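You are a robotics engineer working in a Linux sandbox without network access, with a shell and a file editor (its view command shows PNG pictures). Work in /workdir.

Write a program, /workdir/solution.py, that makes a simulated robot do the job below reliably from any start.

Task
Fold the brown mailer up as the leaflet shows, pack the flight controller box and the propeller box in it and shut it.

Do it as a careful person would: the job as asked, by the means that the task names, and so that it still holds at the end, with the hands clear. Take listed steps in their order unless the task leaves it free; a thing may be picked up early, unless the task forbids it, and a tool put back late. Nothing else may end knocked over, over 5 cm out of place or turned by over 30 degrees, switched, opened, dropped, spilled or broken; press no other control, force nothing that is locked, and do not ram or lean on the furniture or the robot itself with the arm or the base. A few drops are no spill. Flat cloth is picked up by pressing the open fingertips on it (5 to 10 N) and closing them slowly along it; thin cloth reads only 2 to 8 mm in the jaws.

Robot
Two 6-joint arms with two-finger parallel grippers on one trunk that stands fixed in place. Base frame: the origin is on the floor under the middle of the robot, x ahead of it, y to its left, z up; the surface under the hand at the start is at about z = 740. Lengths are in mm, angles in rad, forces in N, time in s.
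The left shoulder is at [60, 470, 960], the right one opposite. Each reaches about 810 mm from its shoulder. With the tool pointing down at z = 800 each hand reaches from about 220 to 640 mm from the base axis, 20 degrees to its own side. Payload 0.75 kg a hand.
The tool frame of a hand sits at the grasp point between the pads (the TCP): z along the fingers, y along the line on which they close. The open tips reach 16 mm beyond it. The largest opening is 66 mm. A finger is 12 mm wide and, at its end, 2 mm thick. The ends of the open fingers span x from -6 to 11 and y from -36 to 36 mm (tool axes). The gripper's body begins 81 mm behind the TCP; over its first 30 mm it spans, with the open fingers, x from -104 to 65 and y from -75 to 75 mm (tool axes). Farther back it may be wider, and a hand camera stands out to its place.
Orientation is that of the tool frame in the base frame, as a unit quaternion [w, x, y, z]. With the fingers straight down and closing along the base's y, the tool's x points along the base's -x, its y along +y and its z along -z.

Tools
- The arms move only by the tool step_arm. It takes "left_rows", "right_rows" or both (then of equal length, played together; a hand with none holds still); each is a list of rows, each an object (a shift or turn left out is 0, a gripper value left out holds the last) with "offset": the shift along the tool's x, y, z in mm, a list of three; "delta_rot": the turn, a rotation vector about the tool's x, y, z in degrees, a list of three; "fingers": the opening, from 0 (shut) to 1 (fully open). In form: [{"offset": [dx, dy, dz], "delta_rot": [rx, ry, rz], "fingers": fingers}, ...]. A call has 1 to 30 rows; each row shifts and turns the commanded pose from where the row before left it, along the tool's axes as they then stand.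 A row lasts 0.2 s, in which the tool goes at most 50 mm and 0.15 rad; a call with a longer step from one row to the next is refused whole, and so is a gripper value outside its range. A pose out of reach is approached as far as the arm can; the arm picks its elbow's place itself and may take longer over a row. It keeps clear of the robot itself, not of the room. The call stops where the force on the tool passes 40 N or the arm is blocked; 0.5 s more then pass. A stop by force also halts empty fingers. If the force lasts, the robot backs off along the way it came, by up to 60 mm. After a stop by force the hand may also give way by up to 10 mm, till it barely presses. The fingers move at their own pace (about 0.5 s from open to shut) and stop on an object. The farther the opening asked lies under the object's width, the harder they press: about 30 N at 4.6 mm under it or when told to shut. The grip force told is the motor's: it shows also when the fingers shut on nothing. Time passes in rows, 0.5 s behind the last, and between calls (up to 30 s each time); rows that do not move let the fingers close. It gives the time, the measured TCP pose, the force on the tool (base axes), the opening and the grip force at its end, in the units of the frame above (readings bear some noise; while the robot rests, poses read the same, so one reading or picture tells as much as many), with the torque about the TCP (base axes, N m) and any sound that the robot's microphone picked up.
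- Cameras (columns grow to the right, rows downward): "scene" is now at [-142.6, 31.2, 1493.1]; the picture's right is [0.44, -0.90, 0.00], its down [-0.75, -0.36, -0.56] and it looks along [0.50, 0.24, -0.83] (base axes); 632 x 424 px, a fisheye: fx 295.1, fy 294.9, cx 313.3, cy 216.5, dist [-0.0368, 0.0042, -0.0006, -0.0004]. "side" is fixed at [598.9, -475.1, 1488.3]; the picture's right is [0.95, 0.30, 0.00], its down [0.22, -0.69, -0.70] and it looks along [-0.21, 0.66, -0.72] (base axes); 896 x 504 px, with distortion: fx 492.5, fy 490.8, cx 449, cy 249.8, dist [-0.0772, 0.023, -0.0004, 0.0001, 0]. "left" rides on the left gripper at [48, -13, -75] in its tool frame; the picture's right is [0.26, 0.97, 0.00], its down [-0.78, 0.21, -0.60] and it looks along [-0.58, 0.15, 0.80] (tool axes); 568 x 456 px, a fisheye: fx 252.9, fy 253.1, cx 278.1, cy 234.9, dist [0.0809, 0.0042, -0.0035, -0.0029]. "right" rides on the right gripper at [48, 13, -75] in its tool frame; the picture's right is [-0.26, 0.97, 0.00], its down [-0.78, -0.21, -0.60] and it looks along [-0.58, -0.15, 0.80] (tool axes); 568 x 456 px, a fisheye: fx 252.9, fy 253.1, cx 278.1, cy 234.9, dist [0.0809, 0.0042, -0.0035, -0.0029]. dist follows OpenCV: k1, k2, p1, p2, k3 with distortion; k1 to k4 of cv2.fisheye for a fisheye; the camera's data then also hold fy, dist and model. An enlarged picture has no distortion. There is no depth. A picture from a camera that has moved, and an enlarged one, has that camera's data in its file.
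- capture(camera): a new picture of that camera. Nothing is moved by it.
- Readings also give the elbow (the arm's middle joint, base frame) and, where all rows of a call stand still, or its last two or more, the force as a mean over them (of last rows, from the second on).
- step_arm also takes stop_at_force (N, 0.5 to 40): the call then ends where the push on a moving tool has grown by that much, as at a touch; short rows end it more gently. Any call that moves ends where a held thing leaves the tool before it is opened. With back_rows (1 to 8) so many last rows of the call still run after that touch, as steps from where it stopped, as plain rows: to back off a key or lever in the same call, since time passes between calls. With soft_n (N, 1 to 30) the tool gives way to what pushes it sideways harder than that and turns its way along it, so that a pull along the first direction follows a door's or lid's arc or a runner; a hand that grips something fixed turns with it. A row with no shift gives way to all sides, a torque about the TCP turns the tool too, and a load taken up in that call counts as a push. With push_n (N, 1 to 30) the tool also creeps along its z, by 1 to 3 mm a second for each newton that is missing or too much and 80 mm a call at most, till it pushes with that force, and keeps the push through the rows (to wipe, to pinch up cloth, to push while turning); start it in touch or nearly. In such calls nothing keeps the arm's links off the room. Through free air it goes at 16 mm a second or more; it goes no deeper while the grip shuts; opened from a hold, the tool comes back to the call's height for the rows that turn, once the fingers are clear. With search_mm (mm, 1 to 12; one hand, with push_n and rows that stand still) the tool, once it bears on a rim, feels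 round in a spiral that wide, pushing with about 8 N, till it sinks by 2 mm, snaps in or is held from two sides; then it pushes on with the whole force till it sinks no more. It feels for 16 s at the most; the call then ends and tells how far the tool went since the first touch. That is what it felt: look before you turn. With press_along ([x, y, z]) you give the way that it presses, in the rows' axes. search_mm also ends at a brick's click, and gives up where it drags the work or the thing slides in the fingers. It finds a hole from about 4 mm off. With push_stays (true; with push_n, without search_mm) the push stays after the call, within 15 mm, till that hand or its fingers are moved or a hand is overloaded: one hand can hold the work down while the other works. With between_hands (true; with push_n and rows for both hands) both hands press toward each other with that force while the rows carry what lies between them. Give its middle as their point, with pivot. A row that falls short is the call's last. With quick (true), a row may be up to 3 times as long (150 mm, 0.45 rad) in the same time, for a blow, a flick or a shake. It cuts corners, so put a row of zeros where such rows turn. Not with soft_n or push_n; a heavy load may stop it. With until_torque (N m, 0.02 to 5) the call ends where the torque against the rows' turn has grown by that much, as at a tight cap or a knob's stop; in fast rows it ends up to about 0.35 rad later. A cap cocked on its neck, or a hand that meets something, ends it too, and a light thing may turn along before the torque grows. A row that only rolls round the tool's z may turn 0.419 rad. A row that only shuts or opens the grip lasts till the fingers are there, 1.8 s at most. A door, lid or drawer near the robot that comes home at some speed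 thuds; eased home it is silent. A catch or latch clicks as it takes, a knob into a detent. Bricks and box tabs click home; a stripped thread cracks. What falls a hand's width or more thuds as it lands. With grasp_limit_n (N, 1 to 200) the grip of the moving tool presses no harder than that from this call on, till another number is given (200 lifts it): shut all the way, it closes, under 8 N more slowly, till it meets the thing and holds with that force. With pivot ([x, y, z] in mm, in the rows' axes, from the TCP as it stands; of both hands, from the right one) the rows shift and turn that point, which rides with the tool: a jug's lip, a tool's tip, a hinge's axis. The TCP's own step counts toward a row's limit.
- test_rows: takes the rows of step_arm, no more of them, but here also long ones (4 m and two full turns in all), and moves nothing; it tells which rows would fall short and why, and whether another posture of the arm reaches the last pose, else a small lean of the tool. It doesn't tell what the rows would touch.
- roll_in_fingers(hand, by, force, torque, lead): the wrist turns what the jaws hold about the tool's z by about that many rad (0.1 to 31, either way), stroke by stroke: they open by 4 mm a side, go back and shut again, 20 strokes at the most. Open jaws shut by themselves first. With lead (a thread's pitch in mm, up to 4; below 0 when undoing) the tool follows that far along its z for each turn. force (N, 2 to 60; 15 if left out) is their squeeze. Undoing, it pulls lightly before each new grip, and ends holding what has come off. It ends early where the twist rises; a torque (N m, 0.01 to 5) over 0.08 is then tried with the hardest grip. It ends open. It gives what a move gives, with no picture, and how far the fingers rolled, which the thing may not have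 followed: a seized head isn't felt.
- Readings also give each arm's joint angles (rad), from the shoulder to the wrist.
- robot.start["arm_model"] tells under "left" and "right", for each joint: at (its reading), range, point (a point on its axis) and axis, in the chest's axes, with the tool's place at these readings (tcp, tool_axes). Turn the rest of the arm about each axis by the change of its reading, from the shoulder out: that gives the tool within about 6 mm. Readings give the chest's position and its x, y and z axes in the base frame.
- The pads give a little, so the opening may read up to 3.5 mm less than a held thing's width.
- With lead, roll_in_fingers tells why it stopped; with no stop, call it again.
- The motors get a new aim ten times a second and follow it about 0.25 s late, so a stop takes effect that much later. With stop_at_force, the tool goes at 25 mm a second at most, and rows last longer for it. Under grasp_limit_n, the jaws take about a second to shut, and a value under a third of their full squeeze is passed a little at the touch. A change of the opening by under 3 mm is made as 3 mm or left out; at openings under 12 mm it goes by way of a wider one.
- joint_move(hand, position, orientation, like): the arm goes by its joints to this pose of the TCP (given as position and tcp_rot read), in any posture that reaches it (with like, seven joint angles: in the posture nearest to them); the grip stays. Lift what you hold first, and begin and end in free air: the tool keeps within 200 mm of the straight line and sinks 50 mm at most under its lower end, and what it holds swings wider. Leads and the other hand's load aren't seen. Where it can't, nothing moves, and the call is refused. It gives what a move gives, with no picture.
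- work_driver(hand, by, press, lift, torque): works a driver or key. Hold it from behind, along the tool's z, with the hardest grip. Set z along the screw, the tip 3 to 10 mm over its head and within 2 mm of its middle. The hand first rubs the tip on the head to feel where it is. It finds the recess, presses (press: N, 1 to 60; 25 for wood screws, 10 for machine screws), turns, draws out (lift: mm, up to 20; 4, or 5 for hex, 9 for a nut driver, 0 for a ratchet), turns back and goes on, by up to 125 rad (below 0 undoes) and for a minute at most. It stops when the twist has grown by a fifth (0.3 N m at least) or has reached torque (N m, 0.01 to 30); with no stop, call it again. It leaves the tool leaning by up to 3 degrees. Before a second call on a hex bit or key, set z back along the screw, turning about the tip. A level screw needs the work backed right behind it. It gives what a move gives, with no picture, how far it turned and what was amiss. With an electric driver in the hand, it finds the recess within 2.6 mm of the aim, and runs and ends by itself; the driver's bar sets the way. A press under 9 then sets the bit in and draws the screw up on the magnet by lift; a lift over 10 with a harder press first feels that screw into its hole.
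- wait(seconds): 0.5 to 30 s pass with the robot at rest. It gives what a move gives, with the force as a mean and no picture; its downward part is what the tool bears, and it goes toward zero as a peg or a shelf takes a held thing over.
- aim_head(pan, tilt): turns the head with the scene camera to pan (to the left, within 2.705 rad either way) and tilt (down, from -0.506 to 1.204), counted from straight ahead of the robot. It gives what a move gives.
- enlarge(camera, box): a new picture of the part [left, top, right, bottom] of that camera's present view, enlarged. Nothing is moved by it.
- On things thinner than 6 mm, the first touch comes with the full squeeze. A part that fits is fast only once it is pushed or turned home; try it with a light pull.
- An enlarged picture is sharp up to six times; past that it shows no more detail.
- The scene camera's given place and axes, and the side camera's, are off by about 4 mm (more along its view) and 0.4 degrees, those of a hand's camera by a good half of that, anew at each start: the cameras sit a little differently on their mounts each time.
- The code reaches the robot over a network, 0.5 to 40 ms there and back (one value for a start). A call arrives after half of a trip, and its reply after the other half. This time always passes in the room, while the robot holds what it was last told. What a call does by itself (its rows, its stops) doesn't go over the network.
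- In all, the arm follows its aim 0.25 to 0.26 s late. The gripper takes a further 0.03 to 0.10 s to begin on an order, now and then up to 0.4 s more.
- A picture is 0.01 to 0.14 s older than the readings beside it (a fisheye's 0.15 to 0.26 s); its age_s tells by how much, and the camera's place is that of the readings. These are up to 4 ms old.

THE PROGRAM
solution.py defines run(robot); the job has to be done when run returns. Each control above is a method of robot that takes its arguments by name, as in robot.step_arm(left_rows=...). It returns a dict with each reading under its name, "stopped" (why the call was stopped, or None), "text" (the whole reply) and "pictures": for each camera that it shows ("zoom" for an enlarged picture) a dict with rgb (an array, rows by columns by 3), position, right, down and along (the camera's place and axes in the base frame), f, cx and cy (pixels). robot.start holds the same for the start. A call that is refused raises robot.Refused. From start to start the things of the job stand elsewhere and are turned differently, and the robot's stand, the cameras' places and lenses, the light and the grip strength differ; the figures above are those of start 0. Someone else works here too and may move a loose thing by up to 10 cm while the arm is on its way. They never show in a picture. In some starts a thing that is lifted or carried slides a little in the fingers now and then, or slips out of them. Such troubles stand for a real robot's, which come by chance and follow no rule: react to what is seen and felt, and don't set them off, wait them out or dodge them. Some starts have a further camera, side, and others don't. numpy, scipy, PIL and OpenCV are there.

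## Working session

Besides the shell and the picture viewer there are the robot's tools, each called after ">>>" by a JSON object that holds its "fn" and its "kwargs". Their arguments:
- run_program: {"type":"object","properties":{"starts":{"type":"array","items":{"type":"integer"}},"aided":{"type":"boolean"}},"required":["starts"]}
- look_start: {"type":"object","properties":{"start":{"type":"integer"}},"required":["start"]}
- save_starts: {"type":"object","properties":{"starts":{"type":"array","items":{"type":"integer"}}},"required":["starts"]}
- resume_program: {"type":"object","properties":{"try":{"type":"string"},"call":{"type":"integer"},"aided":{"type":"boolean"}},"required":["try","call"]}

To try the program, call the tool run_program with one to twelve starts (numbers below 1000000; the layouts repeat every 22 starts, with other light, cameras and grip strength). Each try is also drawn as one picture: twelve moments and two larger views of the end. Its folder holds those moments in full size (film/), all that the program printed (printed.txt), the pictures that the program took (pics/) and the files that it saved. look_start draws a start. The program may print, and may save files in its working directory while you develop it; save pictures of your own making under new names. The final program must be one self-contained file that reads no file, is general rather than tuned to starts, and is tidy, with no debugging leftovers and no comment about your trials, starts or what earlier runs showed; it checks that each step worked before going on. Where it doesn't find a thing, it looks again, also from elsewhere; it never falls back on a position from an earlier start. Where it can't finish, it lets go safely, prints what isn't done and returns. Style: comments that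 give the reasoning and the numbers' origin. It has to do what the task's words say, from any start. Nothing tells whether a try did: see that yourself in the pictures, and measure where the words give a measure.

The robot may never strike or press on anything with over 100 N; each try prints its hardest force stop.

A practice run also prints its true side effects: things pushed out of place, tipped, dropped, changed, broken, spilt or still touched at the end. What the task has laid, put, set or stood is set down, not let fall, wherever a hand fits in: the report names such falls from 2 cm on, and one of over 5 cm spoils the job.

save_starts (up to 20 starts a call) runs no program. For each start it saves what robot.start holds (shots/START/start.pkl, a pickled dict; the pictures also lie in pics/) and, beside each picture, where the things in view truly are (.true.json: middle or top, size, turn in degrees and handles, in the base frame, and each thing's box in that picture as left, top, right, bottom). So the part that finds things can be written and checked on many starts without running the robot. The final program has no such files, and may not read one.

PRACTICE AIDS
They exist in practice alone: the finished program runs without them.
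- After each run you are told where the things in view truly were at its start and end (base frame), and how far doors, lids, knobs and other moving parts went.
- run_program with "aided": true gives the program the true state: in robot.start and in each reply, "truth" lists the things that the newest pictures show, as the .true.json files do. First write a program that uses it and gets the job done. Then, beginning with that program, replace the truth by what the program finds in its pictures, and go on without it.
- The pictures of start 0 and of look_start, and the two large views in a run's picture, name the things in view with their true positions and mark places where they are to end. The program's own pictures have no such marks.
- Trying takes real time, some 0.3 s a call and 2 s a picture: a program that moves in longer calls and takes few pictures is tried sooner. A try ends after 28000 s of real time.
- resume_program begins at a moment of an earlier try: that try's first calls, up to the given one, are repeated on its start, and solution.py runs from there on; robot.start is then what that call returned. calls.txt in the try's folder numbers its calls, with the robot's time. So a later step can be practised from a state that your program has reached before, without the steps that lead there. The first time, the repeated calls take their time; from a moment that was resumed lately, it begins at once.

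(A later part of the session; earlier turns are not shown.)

```bash
cd /workdir && cat dev/lib.py dev/lib2.py dev/prim.py dev/flat.py
```

```text
import numpy as np, cv2, pickle
from scipy.spatial.transform import Rotation as Rot
np.set_printoptions(precision=1,suppress=True,linewidth=200)
A=np.array
import os,threading
def watchdog(sec):
    t=threading.Timer(sec,lambda:os._exit(3));t.daemon=True;t.start()
_log=open('log.txt','w')
def print(*a):
    _log.write(' '.join(str(x) for x in a)+'\n');_log.flush()
def q2R(q): return Rot.from_quat([q[1],q[2],q[3],q[0]]).as_matrix()
def R2q(R):
    q=Rot.from_matrix(R).as_quat(); return [q[3],q[0],q[1],q[2]]
def RX(a): return Rot.from_euler('x',a,degrees=True).as_matrix()
def RY(a): return Rot.from_euler('y',a,degrees=True).as_matrix()
def RZ(a): return Rot.from_euler('z',a,degrees=True).as_matrix()
DOWN=np.diag([-1.,1,-1])
def project(p,X):
    d=np.asarray(X,float)-p['position']
    x,y,z=d@p['right'],d@p['down'],d@p['along']
    fy=p.get('fy',p['f'])
    if p.get('model')=='fisheye':
        r=np.hypot(x,y);th=np.arctan2(r,z);k=p['dist'];t2=th*th
        s=th*(1+t2*(k[0]+t2*(k[1]+t2*(k[2]+t2*k[3]))))/np.maximum(r,1e-9)
        u,v=x*s,y*s
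    else:
        z=np.maximum(z,1e-3);u,v=x/z,y/z
        if 'dist' in p:
            k1,k2,p1,p2,k3=p['dist'];r2=u*u+v*v;g=1+r2*(k1+r2*(k2+r2*k3))
            u,v=u*g+2*p1*u*v+p2*(r2+2*u*u),v*g+p1*(r2+2*v*v)+2*p2*u*v
    return np.stack([p['cx']+p['f']*u,p['cy']+fy*v],-1)
HANDS=('left','right')
class Bot:
    """poses are of the fingertip point (16 mm beyond the TCP)"""
    def __init__(s,robot,cmd=None,watch=600):
        watchdog(watch)
        s.r=robot;s.last=robot.start
        s.cmd=cmd or {h:s.meas(h) for h in HANDS}
        s.cams=dict(robot.start.get('pictures',{}))
        s.M=(np.zeros(3),np.eye(3));s.log=[]
    def meas(s,h):
        R=q2R(s.last[h+'_tcp_rot']);return A(s.last[h+'_position'])+16*R[:,2],R
    def W(s,p,R=None):
        P=s.M[0]+s.M[1]@A(p,float)
        return P if R is None else (P,s.M[1]@R)
    def L(s,P): return s.M[1].T@(P-s.M[0])
    def go(s,left=None,right=None,speed=30,wspeed=8,quiet=False,**kw):
        """left/right: list of (p,R,fingers) in the mailer frame; waypoints of both hands are synchronised"""
        paths={h:w for h,w in zip(HANDS,(left,right)) if w}
        rows={h:[] for h in paths}
        for k in range(max(len(w) for w in paths.values())):
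            seg={};n=1
            for h,w in paths.items():
                wp=w[min(k,len(w)-1)];P,R=s.W(wp[0],wp[1]);P0,R0=s.cmd[h]
                rv=Rot.from_matrix(R0.T@R).as_rotvec()
                n=max(n,np.ceil(np.linalg.norm(P-P0)/speed-1e-6),np.ceil(np.degrees(np.linalg.norm(rv))/wspeed-1e-6))
                seg[h]=(P0,R0,P,rv,wp[2] if len(wp)>2 else None);s.cmd[h]=(P,R)
            n=int(n)
            for h,(P0,R0,P,rv,f) in seg.items():
                Rk=R0;tk=P0-16*R0[:,2]
                for i in range(1,n+1):
                    Rn=R0@Rot.from_rotvec(rv*i/n).as_matrix();tn=P0+(P-P0)*i/n-16*Rn[:,2]
                    row={'offset':(Rk.T@(tn-tk)).tolist(),'delta_rot':np.degrees(rv/n).tolist()}
                    if f is not None: row['fingers']=float(f)
                    rows[h].append(row);Rk,tk=Rn,tn
        n=len(next(iter(rows.values())))
        for i in range(0,n,30):
            s.last=s.r.step_arm(**{h+'_rows':rows[h][i:i+30] for h in rows},**kw)
            extra=[l for l in s.last['text'].split('\n') if not l.startswith(('time_s','left_','right_','stops so far','stopped in','chest','head pan','left joints','right joints'))]
            if s.last['stopped'] or extra: print('   !!',s.last['stopped'],extra)
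            if s.last['stopped'] and 'commanded pose is now the measured' in s.last['stopped']:
                for h in paths: s.cmd[h]=s.meas(h)
                break
        if not quiet:
            for h in paths: s.show(h)
        return s.last
    def show(s,h):
        P,R=s.meas(h);C,RC=s.cmd[h]
        print(f"  t{s.last['time_s']:.0f} {h[0]} at",s.L(P),'err',s.M[1].T@(P-C),'rot',np.degrees(Rot.from_matrix(R@RC.T).as_rotvec()).round(1),'F',s.M[1].T@A(s.last[h+'_contact_force']),'gap',s.last[h+'_finger_gap'])
    def jump(s,h,p,R):
        P,R=s.W(p,R)
        s.last=s.r.joint_move(hand=h,position=(P-16*R[:,2]).tolist(),orientation=R2q(R));s.cmd[h]=(P,R);s.show(h)
    def cap(s,c):
        r=s.r.capture(camera=c);s.cams[c]=r['pictures'][c];s.truth(r);return r['pictures'][c]
    def zoom(s,c,p=(0,0,30),half=150,tag=''):
        cam=s.cams[c];P=s.W(p);u,v=project(cam,P);k=half*cam['f']/np.linalg.norm(P-cam['position'])
        H,W_=cam['rgb'].shape[:2];kx=k*(W_/H if c=='side' else 1)
        r=s.r.enlarge(camera=c,box=[int(max(0,u-kx)),int(max(0,v-k)),int(min(W_,u+kx)),int(min(H,v+k))]);s.truth(r,tag);return r['pictures']['zoom']
    def truth(s,r,tag=''):
        t=r.get('truth')
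        if not t: return
        t=t['things'] if isinstance(t,dict) else t
        out=[];s.ang=getattr(s,'ang',{});s.ang.update({x['name'][13:]:x['now'] for x in t if 'now' in x})
        for x in t:
            n=x['name']
            if n=='brown mailer': s.true_m=x;out.insert(0,f"M{x['centre']} y{x['yaw']} t{x['tilt']}")
            elif 'now' in x and abs(x['now'])>0.9: out.append(''.join(w[0] for w in n.split()[2:]).upper()+f"={x['now']:.0f}")
        d={x['name'][13:]:x for x in t}
        for side in ('left','right'):
            if side+' outer wall' not in d and side+' wall top' in d:
                v=A(d[side+' wall top']['pivot'])-A(s.true_m['centre']);a=np.radians(s.true_m['yaw']);x=abs(v[0]*np.cos(a)+v[1]*np.sin(a))-93.3
                if v[2]>2: out.append(f"{side[0].upper()}OW~{np.degrees(np.arctan2(v[2],x)):.0f}")
        print(' T',tag,' '.join(out))
    def use_truth(s):
        a=s.true_m['yaw'];c=s.true_m['centre'];s.M=(A([c[0],c[1],740.]),RZ(a))
# tool orientation in the mailer frame: D0 = fingers down, closing along mailer x, hand camera toward the front (-y)
D0=RZ(90)@DOWN
SIDE={'left':-1,'right':1}
def _ry(a): c,s=np.cos(a),np.sin(a);return A([[c,0,s],[0,1,0],[-s,0,c]])
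def _rz(a): c,s=np.cos(a),np.sin(a);return A([[c,-s,0],[s,c,0],[0,0,1]])
LIM=A([[-3.054,3.054],[-1.815,1.2217],[0.25,3.106],[-3.054,3.054],[-1.8326,2.199],[-3.054,3.054]])
def shoulder(h): return A([60,-470*SIDE[h],959.9])
def fk(h,q,full=False):
    """q: waist, shoulder, elbow, roll, pitch, spin (as read); returns fingertip point and axes"""
    s=SIDE[h];S=shoulder(h);R0=_rz(s*q[0]);R1=R0@_ry(q[1]);E=S+R1@A([60,0,300.]);R2=R1@_ry(q[2]);W=E+300*R2[:,2]
    R3=R2@_rz(s*q[3]);R4=R3@_ry(q[4]);R=R4@_rz(s*q[5]);P=W+215.8*R[:,2]
    if not full: return P,R
    ax=[A([0,0,s]),R0[:,1],R0[:,1],s*R2[:,2],R3[:,1],s*R[:,2]];pt=[S,S,E,W,W,W]
    J=A([np.r_[np.cross(a,P-p),a] for a,p in zip(ax,pt)]).T
    return P,R,J,E,W
def ik(h,P,R,near=None):
    s=SIDE[h];d=P-215.8*R[:,2]-shoulder(h);psi=np.arctan2(d[1],d[0]);r=np.hypot(d[0],d[1]);D=np.hypot(r,d[2]);L1=np.hypot(60,300)
    c=(D*D-L1*L1-300**2)/(2*L1*300)
    if c>1: return None
    bend=np.arccos(c);a0=np.arctan2(60,300)
    q1=np.arctan2(r,d[2])-np.arctan2(300*np.sin(bend),L1+300*np.cos(bend))-a0;q2=bend+a0
    M=(_rz(psi)@_ry(q1+q2)).T@R
    b=np.arccos(np.clip(M[2,2],-1,1));a=np.arctan2(M[1,2],M[0,2]);g=np.arctan2(M[2,1],-M[2,0])
    w=lambda x:(x+np.pi)%(2*np.pi)-np.pi
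    qs=[A([s*psi,q1,q2,s*a,b,s*g]),A([s*psi,q1,q2,s*w(a+np.pi),-b,s*w(g+np.pi)])]
    if near is None: return qs[0]
    return min(qs,key=lambda q:np.abs(q-near)[3:].sum())
def reach_ok(q,m=0.03): return q is not None and np.all(q>LIM[:,0]+m) and np.all(q<LIM[:,1]-m)
def joints(r,h): return A(r[h+'_joint angles'])[[0,1,3,4,5,6]]
LAG=A([4.5,13,9,5,3,5])/1000
SAG=A([0,7,-4,0,4.5,0])/1000
class Bot2(Bot):
    """with friction feed-forward; s.want is the wanted pose, s.cmd the commanded one"""
    def __init__(s,robot,watch=600):
        Bot.__init__(s,robot,watch=watch)
        s.rec=[];s.want=dict(s.cmd);s.q={h:joints(s.last,h) for h in HANDS};s.play={h:np.zeros(6) for h in HANDS}
    def sync(s,h):
        s.cmd[h]=s.want[h]=s.meas(h);s.q[h]=joints(s.last,h);s.play[h]*=0
    def go(s,left=None,right=None,speed=30,wspeed=7,quiet=False,ff=1,free=(),**kw):
        paths={h:w for h,w in zip(HANDS,(left,right)) if w}
        rows={h:[] for h in paths}
        for k in range(max(len(w) for w in paths.values())):
            seg={};n=1
            for h,w in paths.items():
                wp=w[min(k,len(w)-1)];P,R=s.W(wp[0],wp[1]);P0,R0=s.want[h]
                rv=Rot.from_matrix(R0.T@R).as_rotvec()
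                n=max(n,np.ceil(np.linalg.norm(P-P0)/speed-1e-6),np.ceil(np.degrees(np.linalg.norm(rv))/wspeed-1e-6))
                seg[h]=(P0,R0,P,rv,wp[2] if len(wp)>2 else None);s.want[h]=(P,R)
            n=int(n)
            for h,(P0,R0,P,rv,f) in seg.items():
                for i in range(1,n+1):
                    Rn=R0@Rot.from_rotvec(rv*i/n).as_matrix();Pn=P0+(P-P0)*i/n
                    q=ik(h,Pn,Rn,s.q[h])
                    if not reach_ok(q,0.02): raise RuntimeError(f'{h} out of reach {s.L(Pn)} {q}')
                    s.play[h]=np.clip(s.play[h]+(q-s.q[h])/0.002,-1,1);s.q[h]=q
                    d=fk(h,q,True)[2]@(ff*LAG*s.play[h]-SAG)
                    Pn=Pn+d[:3];Rn=Rot.from_rotvec(d[3:]).as_matrix()@Rn
                    Pk,Rk=s.cmd[h]
                    row={'offset':(Rk.T@(Pn-16*Rn[:,2]-Pk+16*Rk[:,2])).tolist(),'delta_rot':np.degrees(Rot.from_matrix(Rk.T@Rn).as_rotvec()).tolist()}
                    if f is not None: row['fingers']=float(f)
                    rows[h].append(row);s.cmd[h]=(Pn,Rn)
        n=len(next(iter(rows.values())))
        for i in range(0,n,30):
            s.last=s.r.step_arm(**{h+'_rows':rows[h][i:i+30] for h in rows},**kw)
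            extra=[l for l in s.last['text'].split('\n') if not l.startswith(('time_s','left_','right_','stops so far','stopped in','chest','head pan','left joints','right joints'))]
            if s.last['stopped'] or extra: print('   !!',s.last['stopped'],extra)
            if s.last['stopped'] and 'commanded pose is now the measured' in s.last['stopped']:
                for h in paths: s.sync(h)
                break
        s.rec.append(dict(cmd=dict(s.cmd),r={k:v for k,v in s.last.items() if k not in ('truth','text','pictures')},moved=list(paths)));pickle.dump(s.rec,open('rec.pkl','wb'))
        if not quiet:
            for h in paths: s.show(h)
        for h in free: s.trim(h)
        return s.last
    def trim(s,h):
        """in free air the hand is where it is wanted but for the unknown offset of the command: take that offset up"""
        P,R=s.meas(h);P0,R0=s.want[h];Q=R@R0.T
        s.cmd[h]=(P+Q@(s.cmd[h][0]-P0),Q@s.cmd[h][1]);s.want[h]=(P,R);s.q[h]=ik(h,P,R,s.q[h])
    def show(s,h):
        P,R=s.meas(h);C,RC=s.want[h]
        print(f"  t{s.last['time_s']:.0f} {h[0]} at",s.L(P),'err',s.M[1].T@(P-C),'F',s.M[1].T@A(s.last[h+'_contact_force']),'gap',s.last[h+'_finger_gap'])
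    def jump(s,h,p,R):
        Bot.jump(s,h,p,R);s.want[h]=s.cmd[h];s.q[h]=joints(s.last,h);s.play[h]*=0
    def fix(s,h,tag=''):
        """true minus read fingertip place, from the hand camera's view of the flat blank"""
        pic=s.cap(h);res=fit_flat(pic,s.M)
        if res is None: print('fix none');return np.zeros(3)
        (t,R),e,n=res;Q=s.M[1]@R.T;Pm,Rm=s.meas(h);d=s.M[1].T@(Q@(Pm-t)+s.M[0]-Pm)
        print('  fix',tag,h[0],d,np.degrees(s.M[1].T@Rot.from_matrix(Q).as_rotvec()),f'e{e:.2f} n{n} age',pic['age_s']);return d
Z=A([0,0,1.])
def slide_to_edge(b,h,R,tip0,n,reach=30,load=13):
    """tip0: wanted place (hand readings, mailer frame) a little above the table; slides along n until blocked. returns the offset"""
    p=A(tip0,float);at=lambda:b.L(b.meas(h)[0]);F=lambda:b.M[1].T@A(b.last[h+'_contact_force'])
    f0=F()
    for k in range(14):
        p=p-1.5*Z;b.go(**{h:[(p,R)]},quiet=True)
        if F()[2]-f0[2]>4 or at()[2]-p[2]>3.5: break
    z0=at()[2];b.show(h)
    p[2]=z0+.3;start=at()@n
    for k in range(reach//2):
        p=p+2*n;b.go(**{h:[(p,R)]},quiet=True)
        lag=(p-at())@n;up=at()[2]-z0
        print(f'    slide {at()@n-start:.1f} lag {lag:.1f} up {up:.1f} cmd {p[2]-z0:.1f} F',F())
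        if F()[2]>3.5 and up<.5: p[2]+=.7
        elif up>1: p[2]-=min(1,up-.6)
        if lag>load: break
    return p,z0
from scipy.optimize import least_squares
from scipy.ndimage import map_coordinates, gaussian_filter
HALF=[(0,-109.5),(7,-112.4),(10,-119.4),(90.5,-119.4),(90.5,-117.5),(117,-115.8),(142.5,-101.7),(142.5,-64),(138.5,-59.8),(137.5,-58),(157,-58),(157,-54.2),(224,-51.2),
      (224,-40),(227.3,-38),(227.3,-20),(224,-18.5),(224,18.5),(227.3,20),(227.3,38),(224,40),(224,51.2),(157,54.2),(157,58),(137.5,58),(138.5,59.8),(142.5,64),(142.5,101.7),(117,115.8),(90.5,117.5),(90.5,119.4),
      (82.5,119.4),(82.5,122.5),(92,124),(102,129.5),(115,141),(127,155),(136,168.5),(136,203.5),(82.5,222.5),(82.5,229),(77.5,229),(77.5,262),(75.7,271),(70.5,279),(62.7,284),(53.5,286),(0,286)]
OUT=A(HALF+[(-x,y) for x,y in HALF[-2:0:-1]],float)
def outline_pts(step=6):
    P=[];T=[]
    for a,b in zip(OUT,np.roll(OUT,-1,0)):
        L=np.linalg.norm(b-a)
        if L<8: continue
        n=max(1,int(L/step))
        for t in (np.arange(n)+.5)/n: P.append(a+(b-a)*t);T.append((b-a)/L)
    P,T=A(P),A(T);return np.c_[P,np.full(len(P),2.8)],np.c_[T[:,1],-T[:,0],0*T[:,0]]
def fit_flat(pic,M,radii=(30,16,8,4,3)):
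    """returns the pose (t,R) of the blank as this camera sees it (6 dof), rms, n"""
    rgb=pic['rgb'].astype(np.float32);S=gaussian_filter(rgb[...,0]-rgb[...,2],0.7);V=rgb.mean(2)
    X,N=outline_pts();t,R=M[0].copy(),M[1].copy();H,W=S.shape
    for rad in radii:
      for it in range(2):
        uv=project(pic,X@R.T+t);T3=np.c_[-N[:,1],N[:,0],N[:,2]]
        tg=project(pic,(X+T3)@R.T+t)-uv;n=np.c_[tg[:,1],-tg[:,0]];n/=np.linalg.norm(n,axis=1)[:,None]
        n*=np.sign(np.sum(n*(project(pic,(X+N)@R.T+t)-uv),1))[:,None]
        s=np.arange(-rad-4,rad+4.01,.5);G=uv[:,None]+s[None,:,None]*n[:,None]
        pr=map_coordinates(S,[G[...,1],G[...,0]],order=1);pv=map_coordinates(V,[G[...,1],G[...,0]],order=1)
        g=pr[:,6:-10]-pr[:,10:-6];g=g*(pv[:,16:]>45)*(pr[:,:-16]>45)
        k=np.argmax(g*(1-.3*(s[8:-8]/rad)**2),1);i=np.arange(len(k));kk=np.clip(k,1,g.shape[1]-2)
        a,b_,c=g[i,kk-1],g[i,kk],g[i,kk+1];d=s[8:-8][kk]+.25*np.clip((a-c)/np.minimum(a-2*b_+c,-1e-6),-2,2)
        ok=(g[i,k]>18)&(uv[:,0]>4)&(uv[:,0]<W-5)&(uv[:,1]>4)&(uv[:,1]<H-5)
        if ok.sum()<20: return None
        tgt=(uv+d[:,None]*n)[ok];c0=pic['position']
        def pose(x):
            Q=Rot.from_rotvec(x[:3]).as_matrix();return Q@(t-c0)+c0+x[3:],Q@R
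        def f(x):
            tt,RR=pose(x);return np.r_[np.sum((project(pic,X[ok]@RR.T+tt)-tgt)*n[ok],1),x[:3]*10,x[3:]*(rad/60)]
        r=least_squares(f,np.zeros(6),loss='cauchy',f_scale=max(.5,rad/6),x_scale=[.01]*3+[3]*3);t,R=pose(r.x)
    e=np.abs(r.fun[:-6]);return (t,R),np.median(e),int((e<1).sum())
```

```bash
cd /workdir && cat dev/e3.py dev/e2.py dev/dry.py dev/mk.sh dev/v.sh dev/lay.py && python3 dev/lay.py; ls shots/3 shots/3/pics; cat shots/3/pics/*scene*.true.json | head -c 5000
```

```text
def run(robot):
    b=Bot2(robot,watch=900);b.truth(robot.start);b.use_truth()
    robot.aim_head(pan=0.0,tilt=0.95);b.cap('scene')
    RH=RY(-12)@RZ(90)@D0
    Y=-83;a=15
    RL=RY(a)@D0
    off=33*A([np.cos(np.radians(a)),0,-np.sin(np.radians(a))])
    b.go(right=[((150,Y,250),RY(5)@D0,1),(A([150,Y,40])-off,RL)],left=[((-100,-60,250),RH,1),((-60,-60,40),RH,1)],free=HANDS)
    robot.wait(seconds=1)
    dl=b.fix('left');dr=b.fix('right')
    f=lambda x,z,y=Y:(A([x,y,z])-dr-off,RL)
    b.go(left=[(A([-60,-60,12])-dl,RH)],right=[f(150,12)],speed=15,free=HANDS)
    b.go(left=[(A([-60,-60,-3])-dl,RH)],speed=4)
    Zm=lambda t:b.zoom('scene',(70,-70,20),90,t)
    for k in range(3):
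        Zm('held');b.use_truth()
        b.go(right=[f(152,30),f(149,6)],speed=15,free=['right'])
        p,z0=slide_to_edge(b,'right',RL,f(149,6)[0],A([-1,0.,0]),load=9)
        p=b.L(b.want['right'][0])
        arc=lambda t,dr=0:(p+A([-50+(50-dr)*np.cos(np.radians(t)),0,(50-dr)*np.sin(np.radians(t))]),RL)
        b.go(right=[arc(t,1) for t in (5,15,25,35,45)],speed=5)
        Zm('45')
        if b.ang['right front ear']>20: break
    else: return
    def g(t,r=40):
        t=np.radians(t);return (A([90+r*np.cos(t)+2*np.sin(t),Y,r*np.sin(t)+3])-dr,RY(30)@D0,0)
    b.go(right=[f(165,35),g(10,85),g(0,70),g(10,45)],speed=15)
    Zm('rel')
    for top in (90,120,150,180,184):
        b.go(right=[g(t) for t in np.linspace(30,top,8)],speed=12)
        Zm(f'push {top}')
        if top>180: robot.wait(seconds=10)
        b.go(right=[g(t) for t in np.linspace(top,20,8)],speed=15,quiet=True)
        Zm('rel')
def run(robot):
    b=Bot2(robot,watch=700);b.truth(robot.start);b.use_truth()
    rng=np.random.default_rng(int(b.M[0][0]));data=[]
    M=b.M;b.M=(np.zeros(3),np.eye(3))
    park={'left':A([330,450,980.]),'right':A([300,-330,980.])}
    b.go(left=[(park['left'],DOWN,1)],right=[(park['right'],DOWN,1)])
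    for h in HANDS:
        n=0
        for _ in range(4000):
            if n>=15: break
            P=M[0]+M[1]@A([rng.uniform(-150,150),rng.uniform(-60,120),rng.uniform(50,140)])
            d=P-shoulder(h);psi=np.degrees(np.arctan2(d[1],d[0]))
            R=RZ(psi)@RY(-rng.uniform(-10,50))@RX(rng.uniform(-30,30))@RZ(-psi+rng.uniform(-130,130))@DOWN
            if P[0]<290 or (P-130*R[:,2])[0]<290 or P[0]>520 or (P-115*R[:,2]-118*R[:,0])[2]<790 or (P-115*R[:,2]-118*R[:,0])[0]<230: continue
            look=P-90*R[:,2]+48*R[:,0];v=.8*R[:,2]-.58*R[:,0]
            if v[2]>-.3 or np.linalg.norm(look+v*(740-look[2])/v[2]-M[0]-M[1]@[0,40,0])>190: continue
            P0,R0=b.want[h];rv=Rot.from_matrix(R0.T@R).as_rotvec();q=b.q[h];ok=True
            for t in np.linspace(0,1,14):
                q1=ik(h,P0+(P-P0)*t,R0@Rot.from_rotvec(rv*t).as_matrix(),q)
                if not(reach_ok(q1,0.08) and q1[4]>0.25 and np.abs(q1-q).max()<1): ok=False;break
                q=q1
            if not ok: continue
            n+=1
            for k in range(1+(n%3==0)):
                d=rng.normal(size=3);d*=k*12/np.linalg.norm(d)
                r=b.go(**{h:[(P+d,R)]},speed=6 if k else 45,wspeed=7.5,quiet=True);r=robot.wait(seconds=.6);r.pop('truth',0)
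                data.append(dict(h=h,cmd=b.cmd[h],want=b.want[h],play=b.play[h].copy(),r=r,pic=b.cap(h)))
        b.go(**{h:[(b.want[h][0]+[0,0,100],b.want[h][1]),(park[h],DOWN)]},speed=45)
    pickle.dump(dict(data=data,M=M,start=robot.start),open('data.pkl','wb'))
"""dry run of solution.py on a saved start: kinematics only"""
import sys,os,pickle,json,glob,builtins,time
os.makedirs('/tmp/dry',exist_ok=True);os.chdir('/tmp/dry');sys.path.insert(0,'/workdir')
import numpy as np
from scipy.spatial.transform import Rotation as Rot
import solution as S
class Fake:
    class Refused(Exception): pass
    def __init__(s,n):
        s.start=pickle.load(open(f'/workdir/shots/{n}/start.pkl','rb'));T={}
        for f in glob.glob(f'/workdir/shots/{n}/pics/*.true.json'):
            for x in json.load(open(f))['things']: T[x['name']]=x
        s.start['truth']=list(T.values());s.st={k:v for k,v in s.start.items() if k not in('pictures','truth')};s.st['text']='';s.st['stopped']=None
    def step_arm(s,left_rows=None,right_rows=None,**kw):
        for h,rows in (('left',left_rows),('right',right_rows)):
            if not rows: continue
            P=np.array(s.st[h+'_position']);R=S.q2R(s.st[h+'_tcp_rot'])
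            for r in rows:
                o=np.array(r.get('offset',[0,0,0]));w=np.radians(r.get('delta_rot',[0,0,0]))
                assert np.linalg.norm(o)<=50 and np.linalg.norm(w)<=.15,(h,r)
                P=P+R@o;R=R@Rot.from_rotvec(w).as_matrix()
            s.st[h+'_position']=P.tolist();s.st[h+'_tcp_rot']=S.R2q(R);n=len(rows)
        s.st['time_s']+=.2*n+.5;return dict(s.st)
    def joint_move(s,hand,position,orientation,**k):
        s.st[hand+'_position']=position;s.st[hand+'_tcp_rot']=orientation;s.st['time_s']+=3;return dict(s.st)
    def wait(s,seconds): s.st['time_s']+=seconds;return dict(s.st)
    def aim_head(s,**k): return dict(s.st)
    def capture(s,camera): return dict(s.st,pictures={camera:s.start['pictures'][camera]})
    def enlarge(s,camera,box): return dict(s.st,pictures={'zoom':s.start['pictures'][camera]})
if hasattr(S,'Bot2'): S.Bot2.fix=lambda *a,**k:np.array([4,2,6.])
_t=S.Bot.truth
def tr(s,r,tag=""): _t(s,r,tag);s.ang={k:99 for k in s.ang}
S.Bot.truth=tr
r=Fake(int(sys.argv[1]));S.run(r);builtins.print('dry ok, time',round(r.st['time_s']))
#!/bin/bash
cd /workdir; cat dev/lib.py "$@" > solution.py; python3 -m py_compile solution.py && date
#!/bin/bash
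# montage of zoom pictures of the newest run: v.sh cols scale [first] [count]
cd /workdir; d=$(ls -dt runs/*/ | head -1); cd $d/pics
python3 /workdir/dev/mont.py /workdir/view/a.png $1 $2 $(ls *zoom.png | tail -n +${3:-1} | head -${4:-99}); echo $d; date; cat $(find /workdir/$d -name log.txt)
import json,glob
for n in range(22):
    T={}
    for f in glob.glob(f'shots/{n}/pics/*.true.json'):
        for x in json.load(open(f))['things']: T[x['name']]=x
    m=T['brown mailer'];s=f"{n:2d} M {m['centre'][:2]} {m['yaw']:5.0f}"
    for k in ('flight controller box','propeller box'):
        if k in T: s+=f" | {k[:4]} {T[k]['centre'][:2]} {T[k]['yaw']:5.0f}"
    print(s,[k for k in T if 'mailer' not in k and 'box' not in k][:0])
 0 M [330.0, 68.0]   -88 | flig [538.0, -115.0]    69 | prop [361.0, 431.0]  -167 []
 1 M [406.0, 91.0]   -28 | flig [396.0, -130.0]   136 | prop [310.0, 434.0]    49 []
 2 M [376.0, 186.0]   -94 | flig [406.0, -139.0]   172 | prop [543.0, 394.0]   -69 []
 3 M [392.0, 135.0]   -87 | flig [451.0, -175.0]  -166 | prop [396.0, 494.0]     2 []
 4 M [362.0, 172.0]   -64 | flig [419.0, -143.0]    70 | prop [406.0, 508.0]   -49 []
 5 M [362.0, 214.0]   -67 | flig [316.0, -116.0]    43 | prop [320.0, 500.0]   -87 []
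 6 M [368.0, 106.0]  -114 | flig [422.0, -150.0]    59 | prop [417.0, 437.0]   -55 []
 7 M [339.0, 153.0]   -92 | flig [507.0, -133.0]     0 | prop [360.0, 479.0]     1 []
 8 M [355.0, 134.0]   -79 | flig [349.0, -163.0]    75 | prop [530.0, 399.0]   -17 []
 9 M [384.0, 177.0]   -46 | flig [392.0, -68.0]   -66 | prop [307.0, 442.0]    31 []
10 M [332.0, 104.0]   -94 | flig [411.0, -163.0]   106 | prop [289.0, 433.0]   -72 []
11 M [361.0, 127.0]  -120 | flig [368.0, -125.0]   122 | prop [300.0, 499.0]   129 []
12 M [391.0, 174.0]  -132 | flig [316.0, -163.0]   -32 | prop [366.0, 424.0]   163 []
13 M [352.0, 108.0]  -111 | flig [400.0, -145.0]   100 | prop [335.0, 379.0]  -175 []
14 M [329.0, 149.0]   -62 | flig [305.0, -109.0]    17 | prop [367.0, 506.0]   -17 []
15 M [373.0, 161.0]   -71 | flig [300.0, -116.0]   -42 | prop [361.0, 454.0]   -14 []
16 M [372.0, 79.0]   -61 | flig [295.0, -166.0]  -104 | prop [341.0, 465.0]    19 []
17 M [360.0, 110.0]  -112 | flig [398.0, -146.0]   117 | prop [283.0, 364.0]   -66 []
18 M [399.0, 131.0]   -45 | flig [331.0, -158.0]  -141 | prop [350.0, 441.0]  -125 []
19 M [328.0, 109.0]  -121 | flig [388.0, -170.0]   -22 | prop [324.0, 376.0]   -22 []
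20 M [407.0, 248.0]  -168 | flig [350.0, -111.0]  -147 | prop [356.0, 465.0]  -125 []
21 M [344.0, 130.0]   -83 | flig [377.0, -171.0]  -123 | prop [488.0, 363.0]    87 []
shots/3:
pics
start.pkl

shots/3/pics:
000_left.json
000_left.png
000_left.true.json
000_right.json
000_right.png
000_right.true.json
000_scene.json
000_scene.png
000_scene.true.json
000_side.json
000_side.png
000_side.true.json
{"time_s": 0.0, "things": [{"name": "brown mailer", "centre": [392.0, 135.0, 741.0], "size": [186.0, 113.0, 3.0], "yaw": -87.0, "tilt": 0, "foot_top_z": [740.0, 743.0], "box": [210, 281, 272, 324]}, {"name": "flight controller box", "centre": [451.0, -175.0, 749.0], "size": [68.0, 52.0, 18.0], "yaw": -166.0, "tilt": 0, "foot_top_z": [740.0, 758.0], "box": [324, 263, 347, 287]}, {"name": "brown mailer inside", "top": [396.0, 135.0, 743.0], "size": [142.0, 86.0], "yaw": -87.0}, {"name": "propeller box", "centre": [396.0, 494.0, 749.0], "size": [92.0, 40.0, 18.0], "yaw": 2.0, "tilt": 0, "foot_top_z": [740.0, 758.0], "box": [130, 289, 151, 319]}, {"name": "brown mailer right front ear", "centre": [311.0, 16.0, 741.0], "handles": [[315.0, -3.0, 741.0]], "moves": "turns", "axis": [-1.0, -0.04, 0.0], "pivot": [307.0, 41.0, 741.0], "now": -0.0, "shut_open": [90.0, 0.0], "box": [272, 311, 290, 331]}, {"name": "brown mailer right outer wall", "centre": [398.0, 10.0, 741.0], "moves": "turns", "axis": [-1.0, -0.04, 0.0], "pivot": [396.0, 42.0, 741.0], "now": -0.0, "shut_open": [90.0, 0.0], "box": [268, 280, 294, 314]}, {"name": "brown mailer right wall top", "centre": [399.0, -25.0, 741.0], "moves": "turns", "axis": [-1.0, -0.04, 0.0], "pivot": [399.0, -21.0, 741.0], "now": 0.0, "shut_open": [90.0, 0.0], "box": [288, 281, 295, 309]}, {"name": "brown mailer right inner wall", "centre": [401.0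, -59.0, 741.0], "handles": [[402.0, -82.0, 741.0]], "moves": "turns", "axis": [-1.0, -0.04, 0.0], "pivot": [399.0, -28.0, 741.0], "now": 0.0, "shut_open": [90.0, 0.0], "box": [289, 279, 315, 309]}, {"name": "brown mailer right back ear", "centre": [484.0, 24.0, 741.0], "handles": [[481.0, 5.0, 741.0]], "moves": "turns", "axis": [-1.0, -0.04, 0.0], "pivot": [485.0, 49.0, 741.0], "now": 0.0, "shut_open": [90.0, 0.0], "box": [266, 268, 283, 283]}, {"name": "brown mailer front wall", "centre": [304.0, 131.0, 741.0], "moves": "turns", "axis": [-0.04, 1.0, 0.0], "pivot": [336.0, 133.0, 741.0], "now": 0.0, "shut_open": [90.0, 0.0], "box": [212, 310, 274, 342]}, {"name": "brown mailer left inner wall", "centre": [384.0, 329.0, 741.0], "handles": [[382.0, 352.0, 741.0]], "moves": "turns", "axis": [1.0, 0.04, 0.0], "pivot": [385.0, 298.0, 741.0], "now": 0.0, "shut_open": [90.0, 0.0], "box": [171, 291, 195, 323]}, {"name": "brown mailer left wall top", "centre": [385.0, 295.0, 741.0], "moves": "turns", "axis": [1.0, 0.04, 0.0], "pivot": [385.0, 291.0, 741.0], "now": 0.0, "shut_open": [90.0, 0.0], "box": [189, 293, 197, 322]}, {"name": "brown mailer left outer wall", "centre": [387.0, 260.0, 741.0], "moves": "turns", "axis": [1.0, 0.04, 0.0], "pivot": [388.0, 228.0, 741.0], "now": -0.0, "shut_open": [90.0, 0.0], "box": [190, 288, 215, 324]}, {"name": "brown mailer back wall", "centre": [480.0, 139.0, 741.0], "moves": "turns", "axis": [0.04, -1.0, 0.0], "pivot": [449.0, 138.0, 741.0], "now": -0.0, "shut_open": [90.0, 0.0], "box": [212, 268, 268, 292]}, {"name": "brown mailer left front ear", "centre": [300.0, 246.0, 741.0], "handles": [[303.0, 266.0, 741.0]], "moves": "turns", "axis": [1.0, 0.04, 0.0], "pivot": [299.0, 221.0, 741.0], "now": -0.0, "shut_open": [90.0, 0.0], "box": [196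, 319, 215, 338]}, {"name": "brown mailer left back ear", "centre": [474.0, 254.0, 741.0], "handles": [[469.0, 273.0, 741.0]], "moves": "turns", "axis": [1.0, 0.04, 0.0], "pivot": [477.0, 229.0, 741.0], "now": 0.0, "shut_open": [90.0, 0.0], "box": [198, 274, 215, 292]}]}
```

View /workdir/start0/pics/000_scene.png

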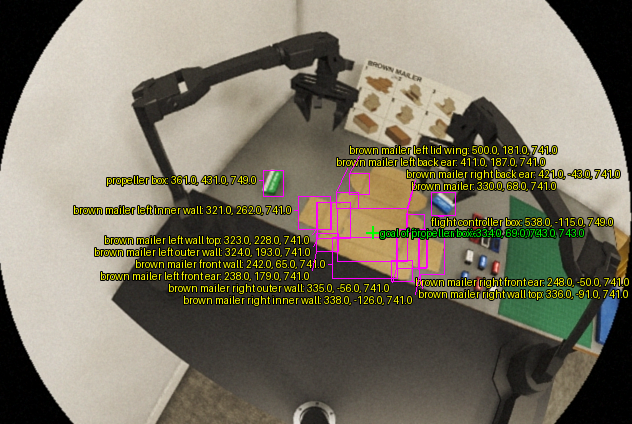

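View /workdir/start0/pics/000_side.png

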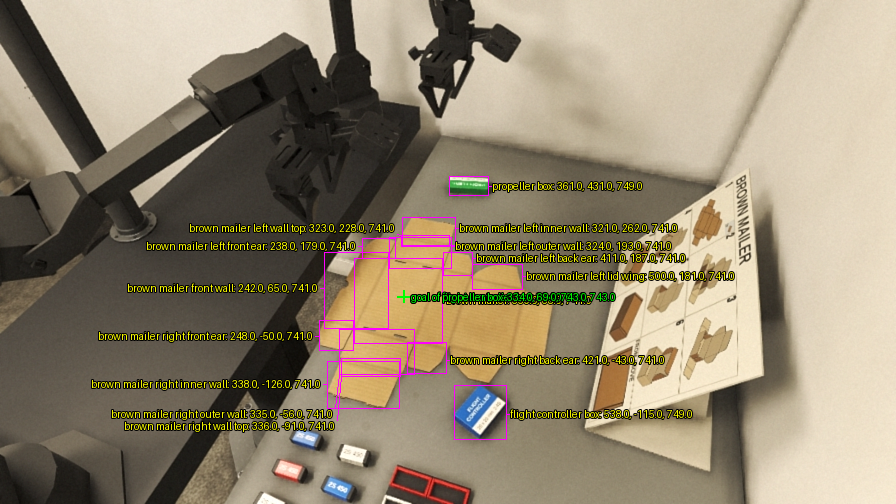

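```bash
cd /workdir && sed -i 's/speed=6 if k else 45,wspeed=7.5/speed=6 if k else 36,wspeed=6.3/; s/DOWN)\]},speed=45)/DOWN)]},speed=36,wspeed=6.3)/' dev/e2.py && dev/mk.sh dev/flat.py dev/lib2.py dev/e2.py && for n in 6 10 21; do timeout 100 python3 dev/dry.py $n; done; cat dev/id3.py; cat shots/3/pics/000_left.json
```

```text
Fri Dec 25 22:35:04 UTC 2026
dry ok, time 119
dry ok, time 142
import sys,os;os.chdir('/tmp');sys.path.insert(0,'/workdir/dev')
exec(open('/workdir/dev/lib.py').read())
from builtins import print
cal=pickle.load(open('/workdir/dev/cal.pkl','rb'))
i=0
for run in ('012_start7','012_start10'):
  D=pickle.load(open(f'/workdir/runs/{run}/data.pkl','rb'))
  for h in HANDS:
    prev=None;rows=[];ys=[];play=np.zeros(6);info=[]
    for d in D['data']:
        if d['h']!=h: continue
        q=joints(d['r'],h)
        dq=q-prev if prev is not None else 0*q;prev=q
        play=np.clip(play+dq/0.012,-1,1)
        if d['pic'] is None: continue
        c=cal[i];i+=1
        if c['n']<60: continue
        P,R,J,E,W=fk(h,q,True)
        y=np.r_[c['Pt']-c['Pm'],Rot.from_matrix(c['Q']).as_rotvec()]
        # gravity torque proxies
        S=shoulder(h);g=A([0,0,-1.])
        ms=[(0.8,(S+E)/2),(0.7,(E+W)/2),(0.9,W+90*R[:,2])]
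        tau=np.zeros(6)
        pts=[S,S,E,W,W,W]
        for j in range(6):
            for k,(m,p) in enumerate(ms):
                if j<=1 or (j==2 and k>=1) or k==2: tau[j]+=J[3:,j]@np.cross(p-pts[j],g)*m*9.81/1000
        cam=np.zeros((6,6));cam[:3,:3]=R;cam[3:,3:]=R
        X=np.c_[J,J*play,(J*tau)[:,1:5],cam,(J*np.tanh(tau/0.05))[:,3:4]]
        w=A([1,1,1,200,200,200]);rows.append(X*w[:,None]);ys.append(y*w);info.append(d['pic']['age_s'])
    X=np.vstack(rows);y=np.concatenate(ys)
    sig=np.r_[[.02]*6,[.02]*6,[.02]*4,[2]*3,[.01]*3,.02]
    k=np.linalg.solve(X.T@X+np.diag(1/sig**2),X.T@y);res=(y-X@k).reshape(-1,6)
    print(run,h,'age',np.mean(info).round(2),'raw',y.reshape(-1,6).std(0),'res',res.std(0))
    print('  off',1000*k[:6],'play',1000*k[6:12],'flex',1000*k[12:16],'cam',k[16:19],1000*k[19:22],1000*k[22:])
{"position": [316.1, 316.5, 1090.2], "right": [-0.2532, 0.9674, 0.0136], "down": [0.7863, 0.1975, 0.5854], "along": [0.5636, 0.1589, -0.8105], "f": 252.9, "cx": 278.1, "cy": 234.9, "fy": 253.1, "dist": [0.0809, 0.0042, -0.0035, -0.0029], "model": "fisheye", "age_s": 0.19}Traceback (most recent call last):
  File "/workdir/dev/dry.py", line 34, in <module>
    r=Fake(int(sys.argv[1]));S.run(r);builtins.print('dry ok, time',round(r.st['time_s']))
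                             ~~~~~^^^
  File "/workdir/solution.py", line 257, in run
    r=b.go(**{h:[(P+d,R)]},speed=6 if k else 36,wspeed=6.3,quiet=True);r=robot.wait(seconds=.6);r.pop('truth',0)
  File "/workdir/solution.py", line 196, in go
    if not reach_ok(q,0.02): raise RuntimeError(f'{h} out of reach {s.L(Pn)} {q}')
                             ^^^^^^^^^^^^^^^^^^^^^^^^^^^^^^^^^^^^^^^^^^^^^^^^^^^^^
RuntimeError: right out of reach [344.7  48.9 851.5] [1.  1.2 0.2 0.1 1.8 2.8]
```

```bash
cd /workdir && sed -i 's/b.go(\*\*{h:\[(b.want\[h\]\[0\]+\[0,0,100\],b.want\[h\]\[1\]),(park\[h\],DOWN)\]},speed=36,wspeed=6.3)/b.jump(h,park[h],DOWN)/; s/d\*=k\*12\/np.linalg.norm(d)/d*=k*9\/np.linalg.norm(d)/; s/reach_ok(q1,0.08)/reach_ok(q1,0.11)/' dev/e2.py && dev/mk.sh dev/flat.py dev/lib2.py dev/e2.py && for n in 6 10 21 3 7; do timeout 100 python3 dev/dry.py $n 2>&1 | tail -1; done
```

```text
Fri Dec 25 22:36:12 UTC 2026
dry ok, time 125
dry ok, time 143
dry ok, time 111
dry ok, time 132
dry ok, time 143
```

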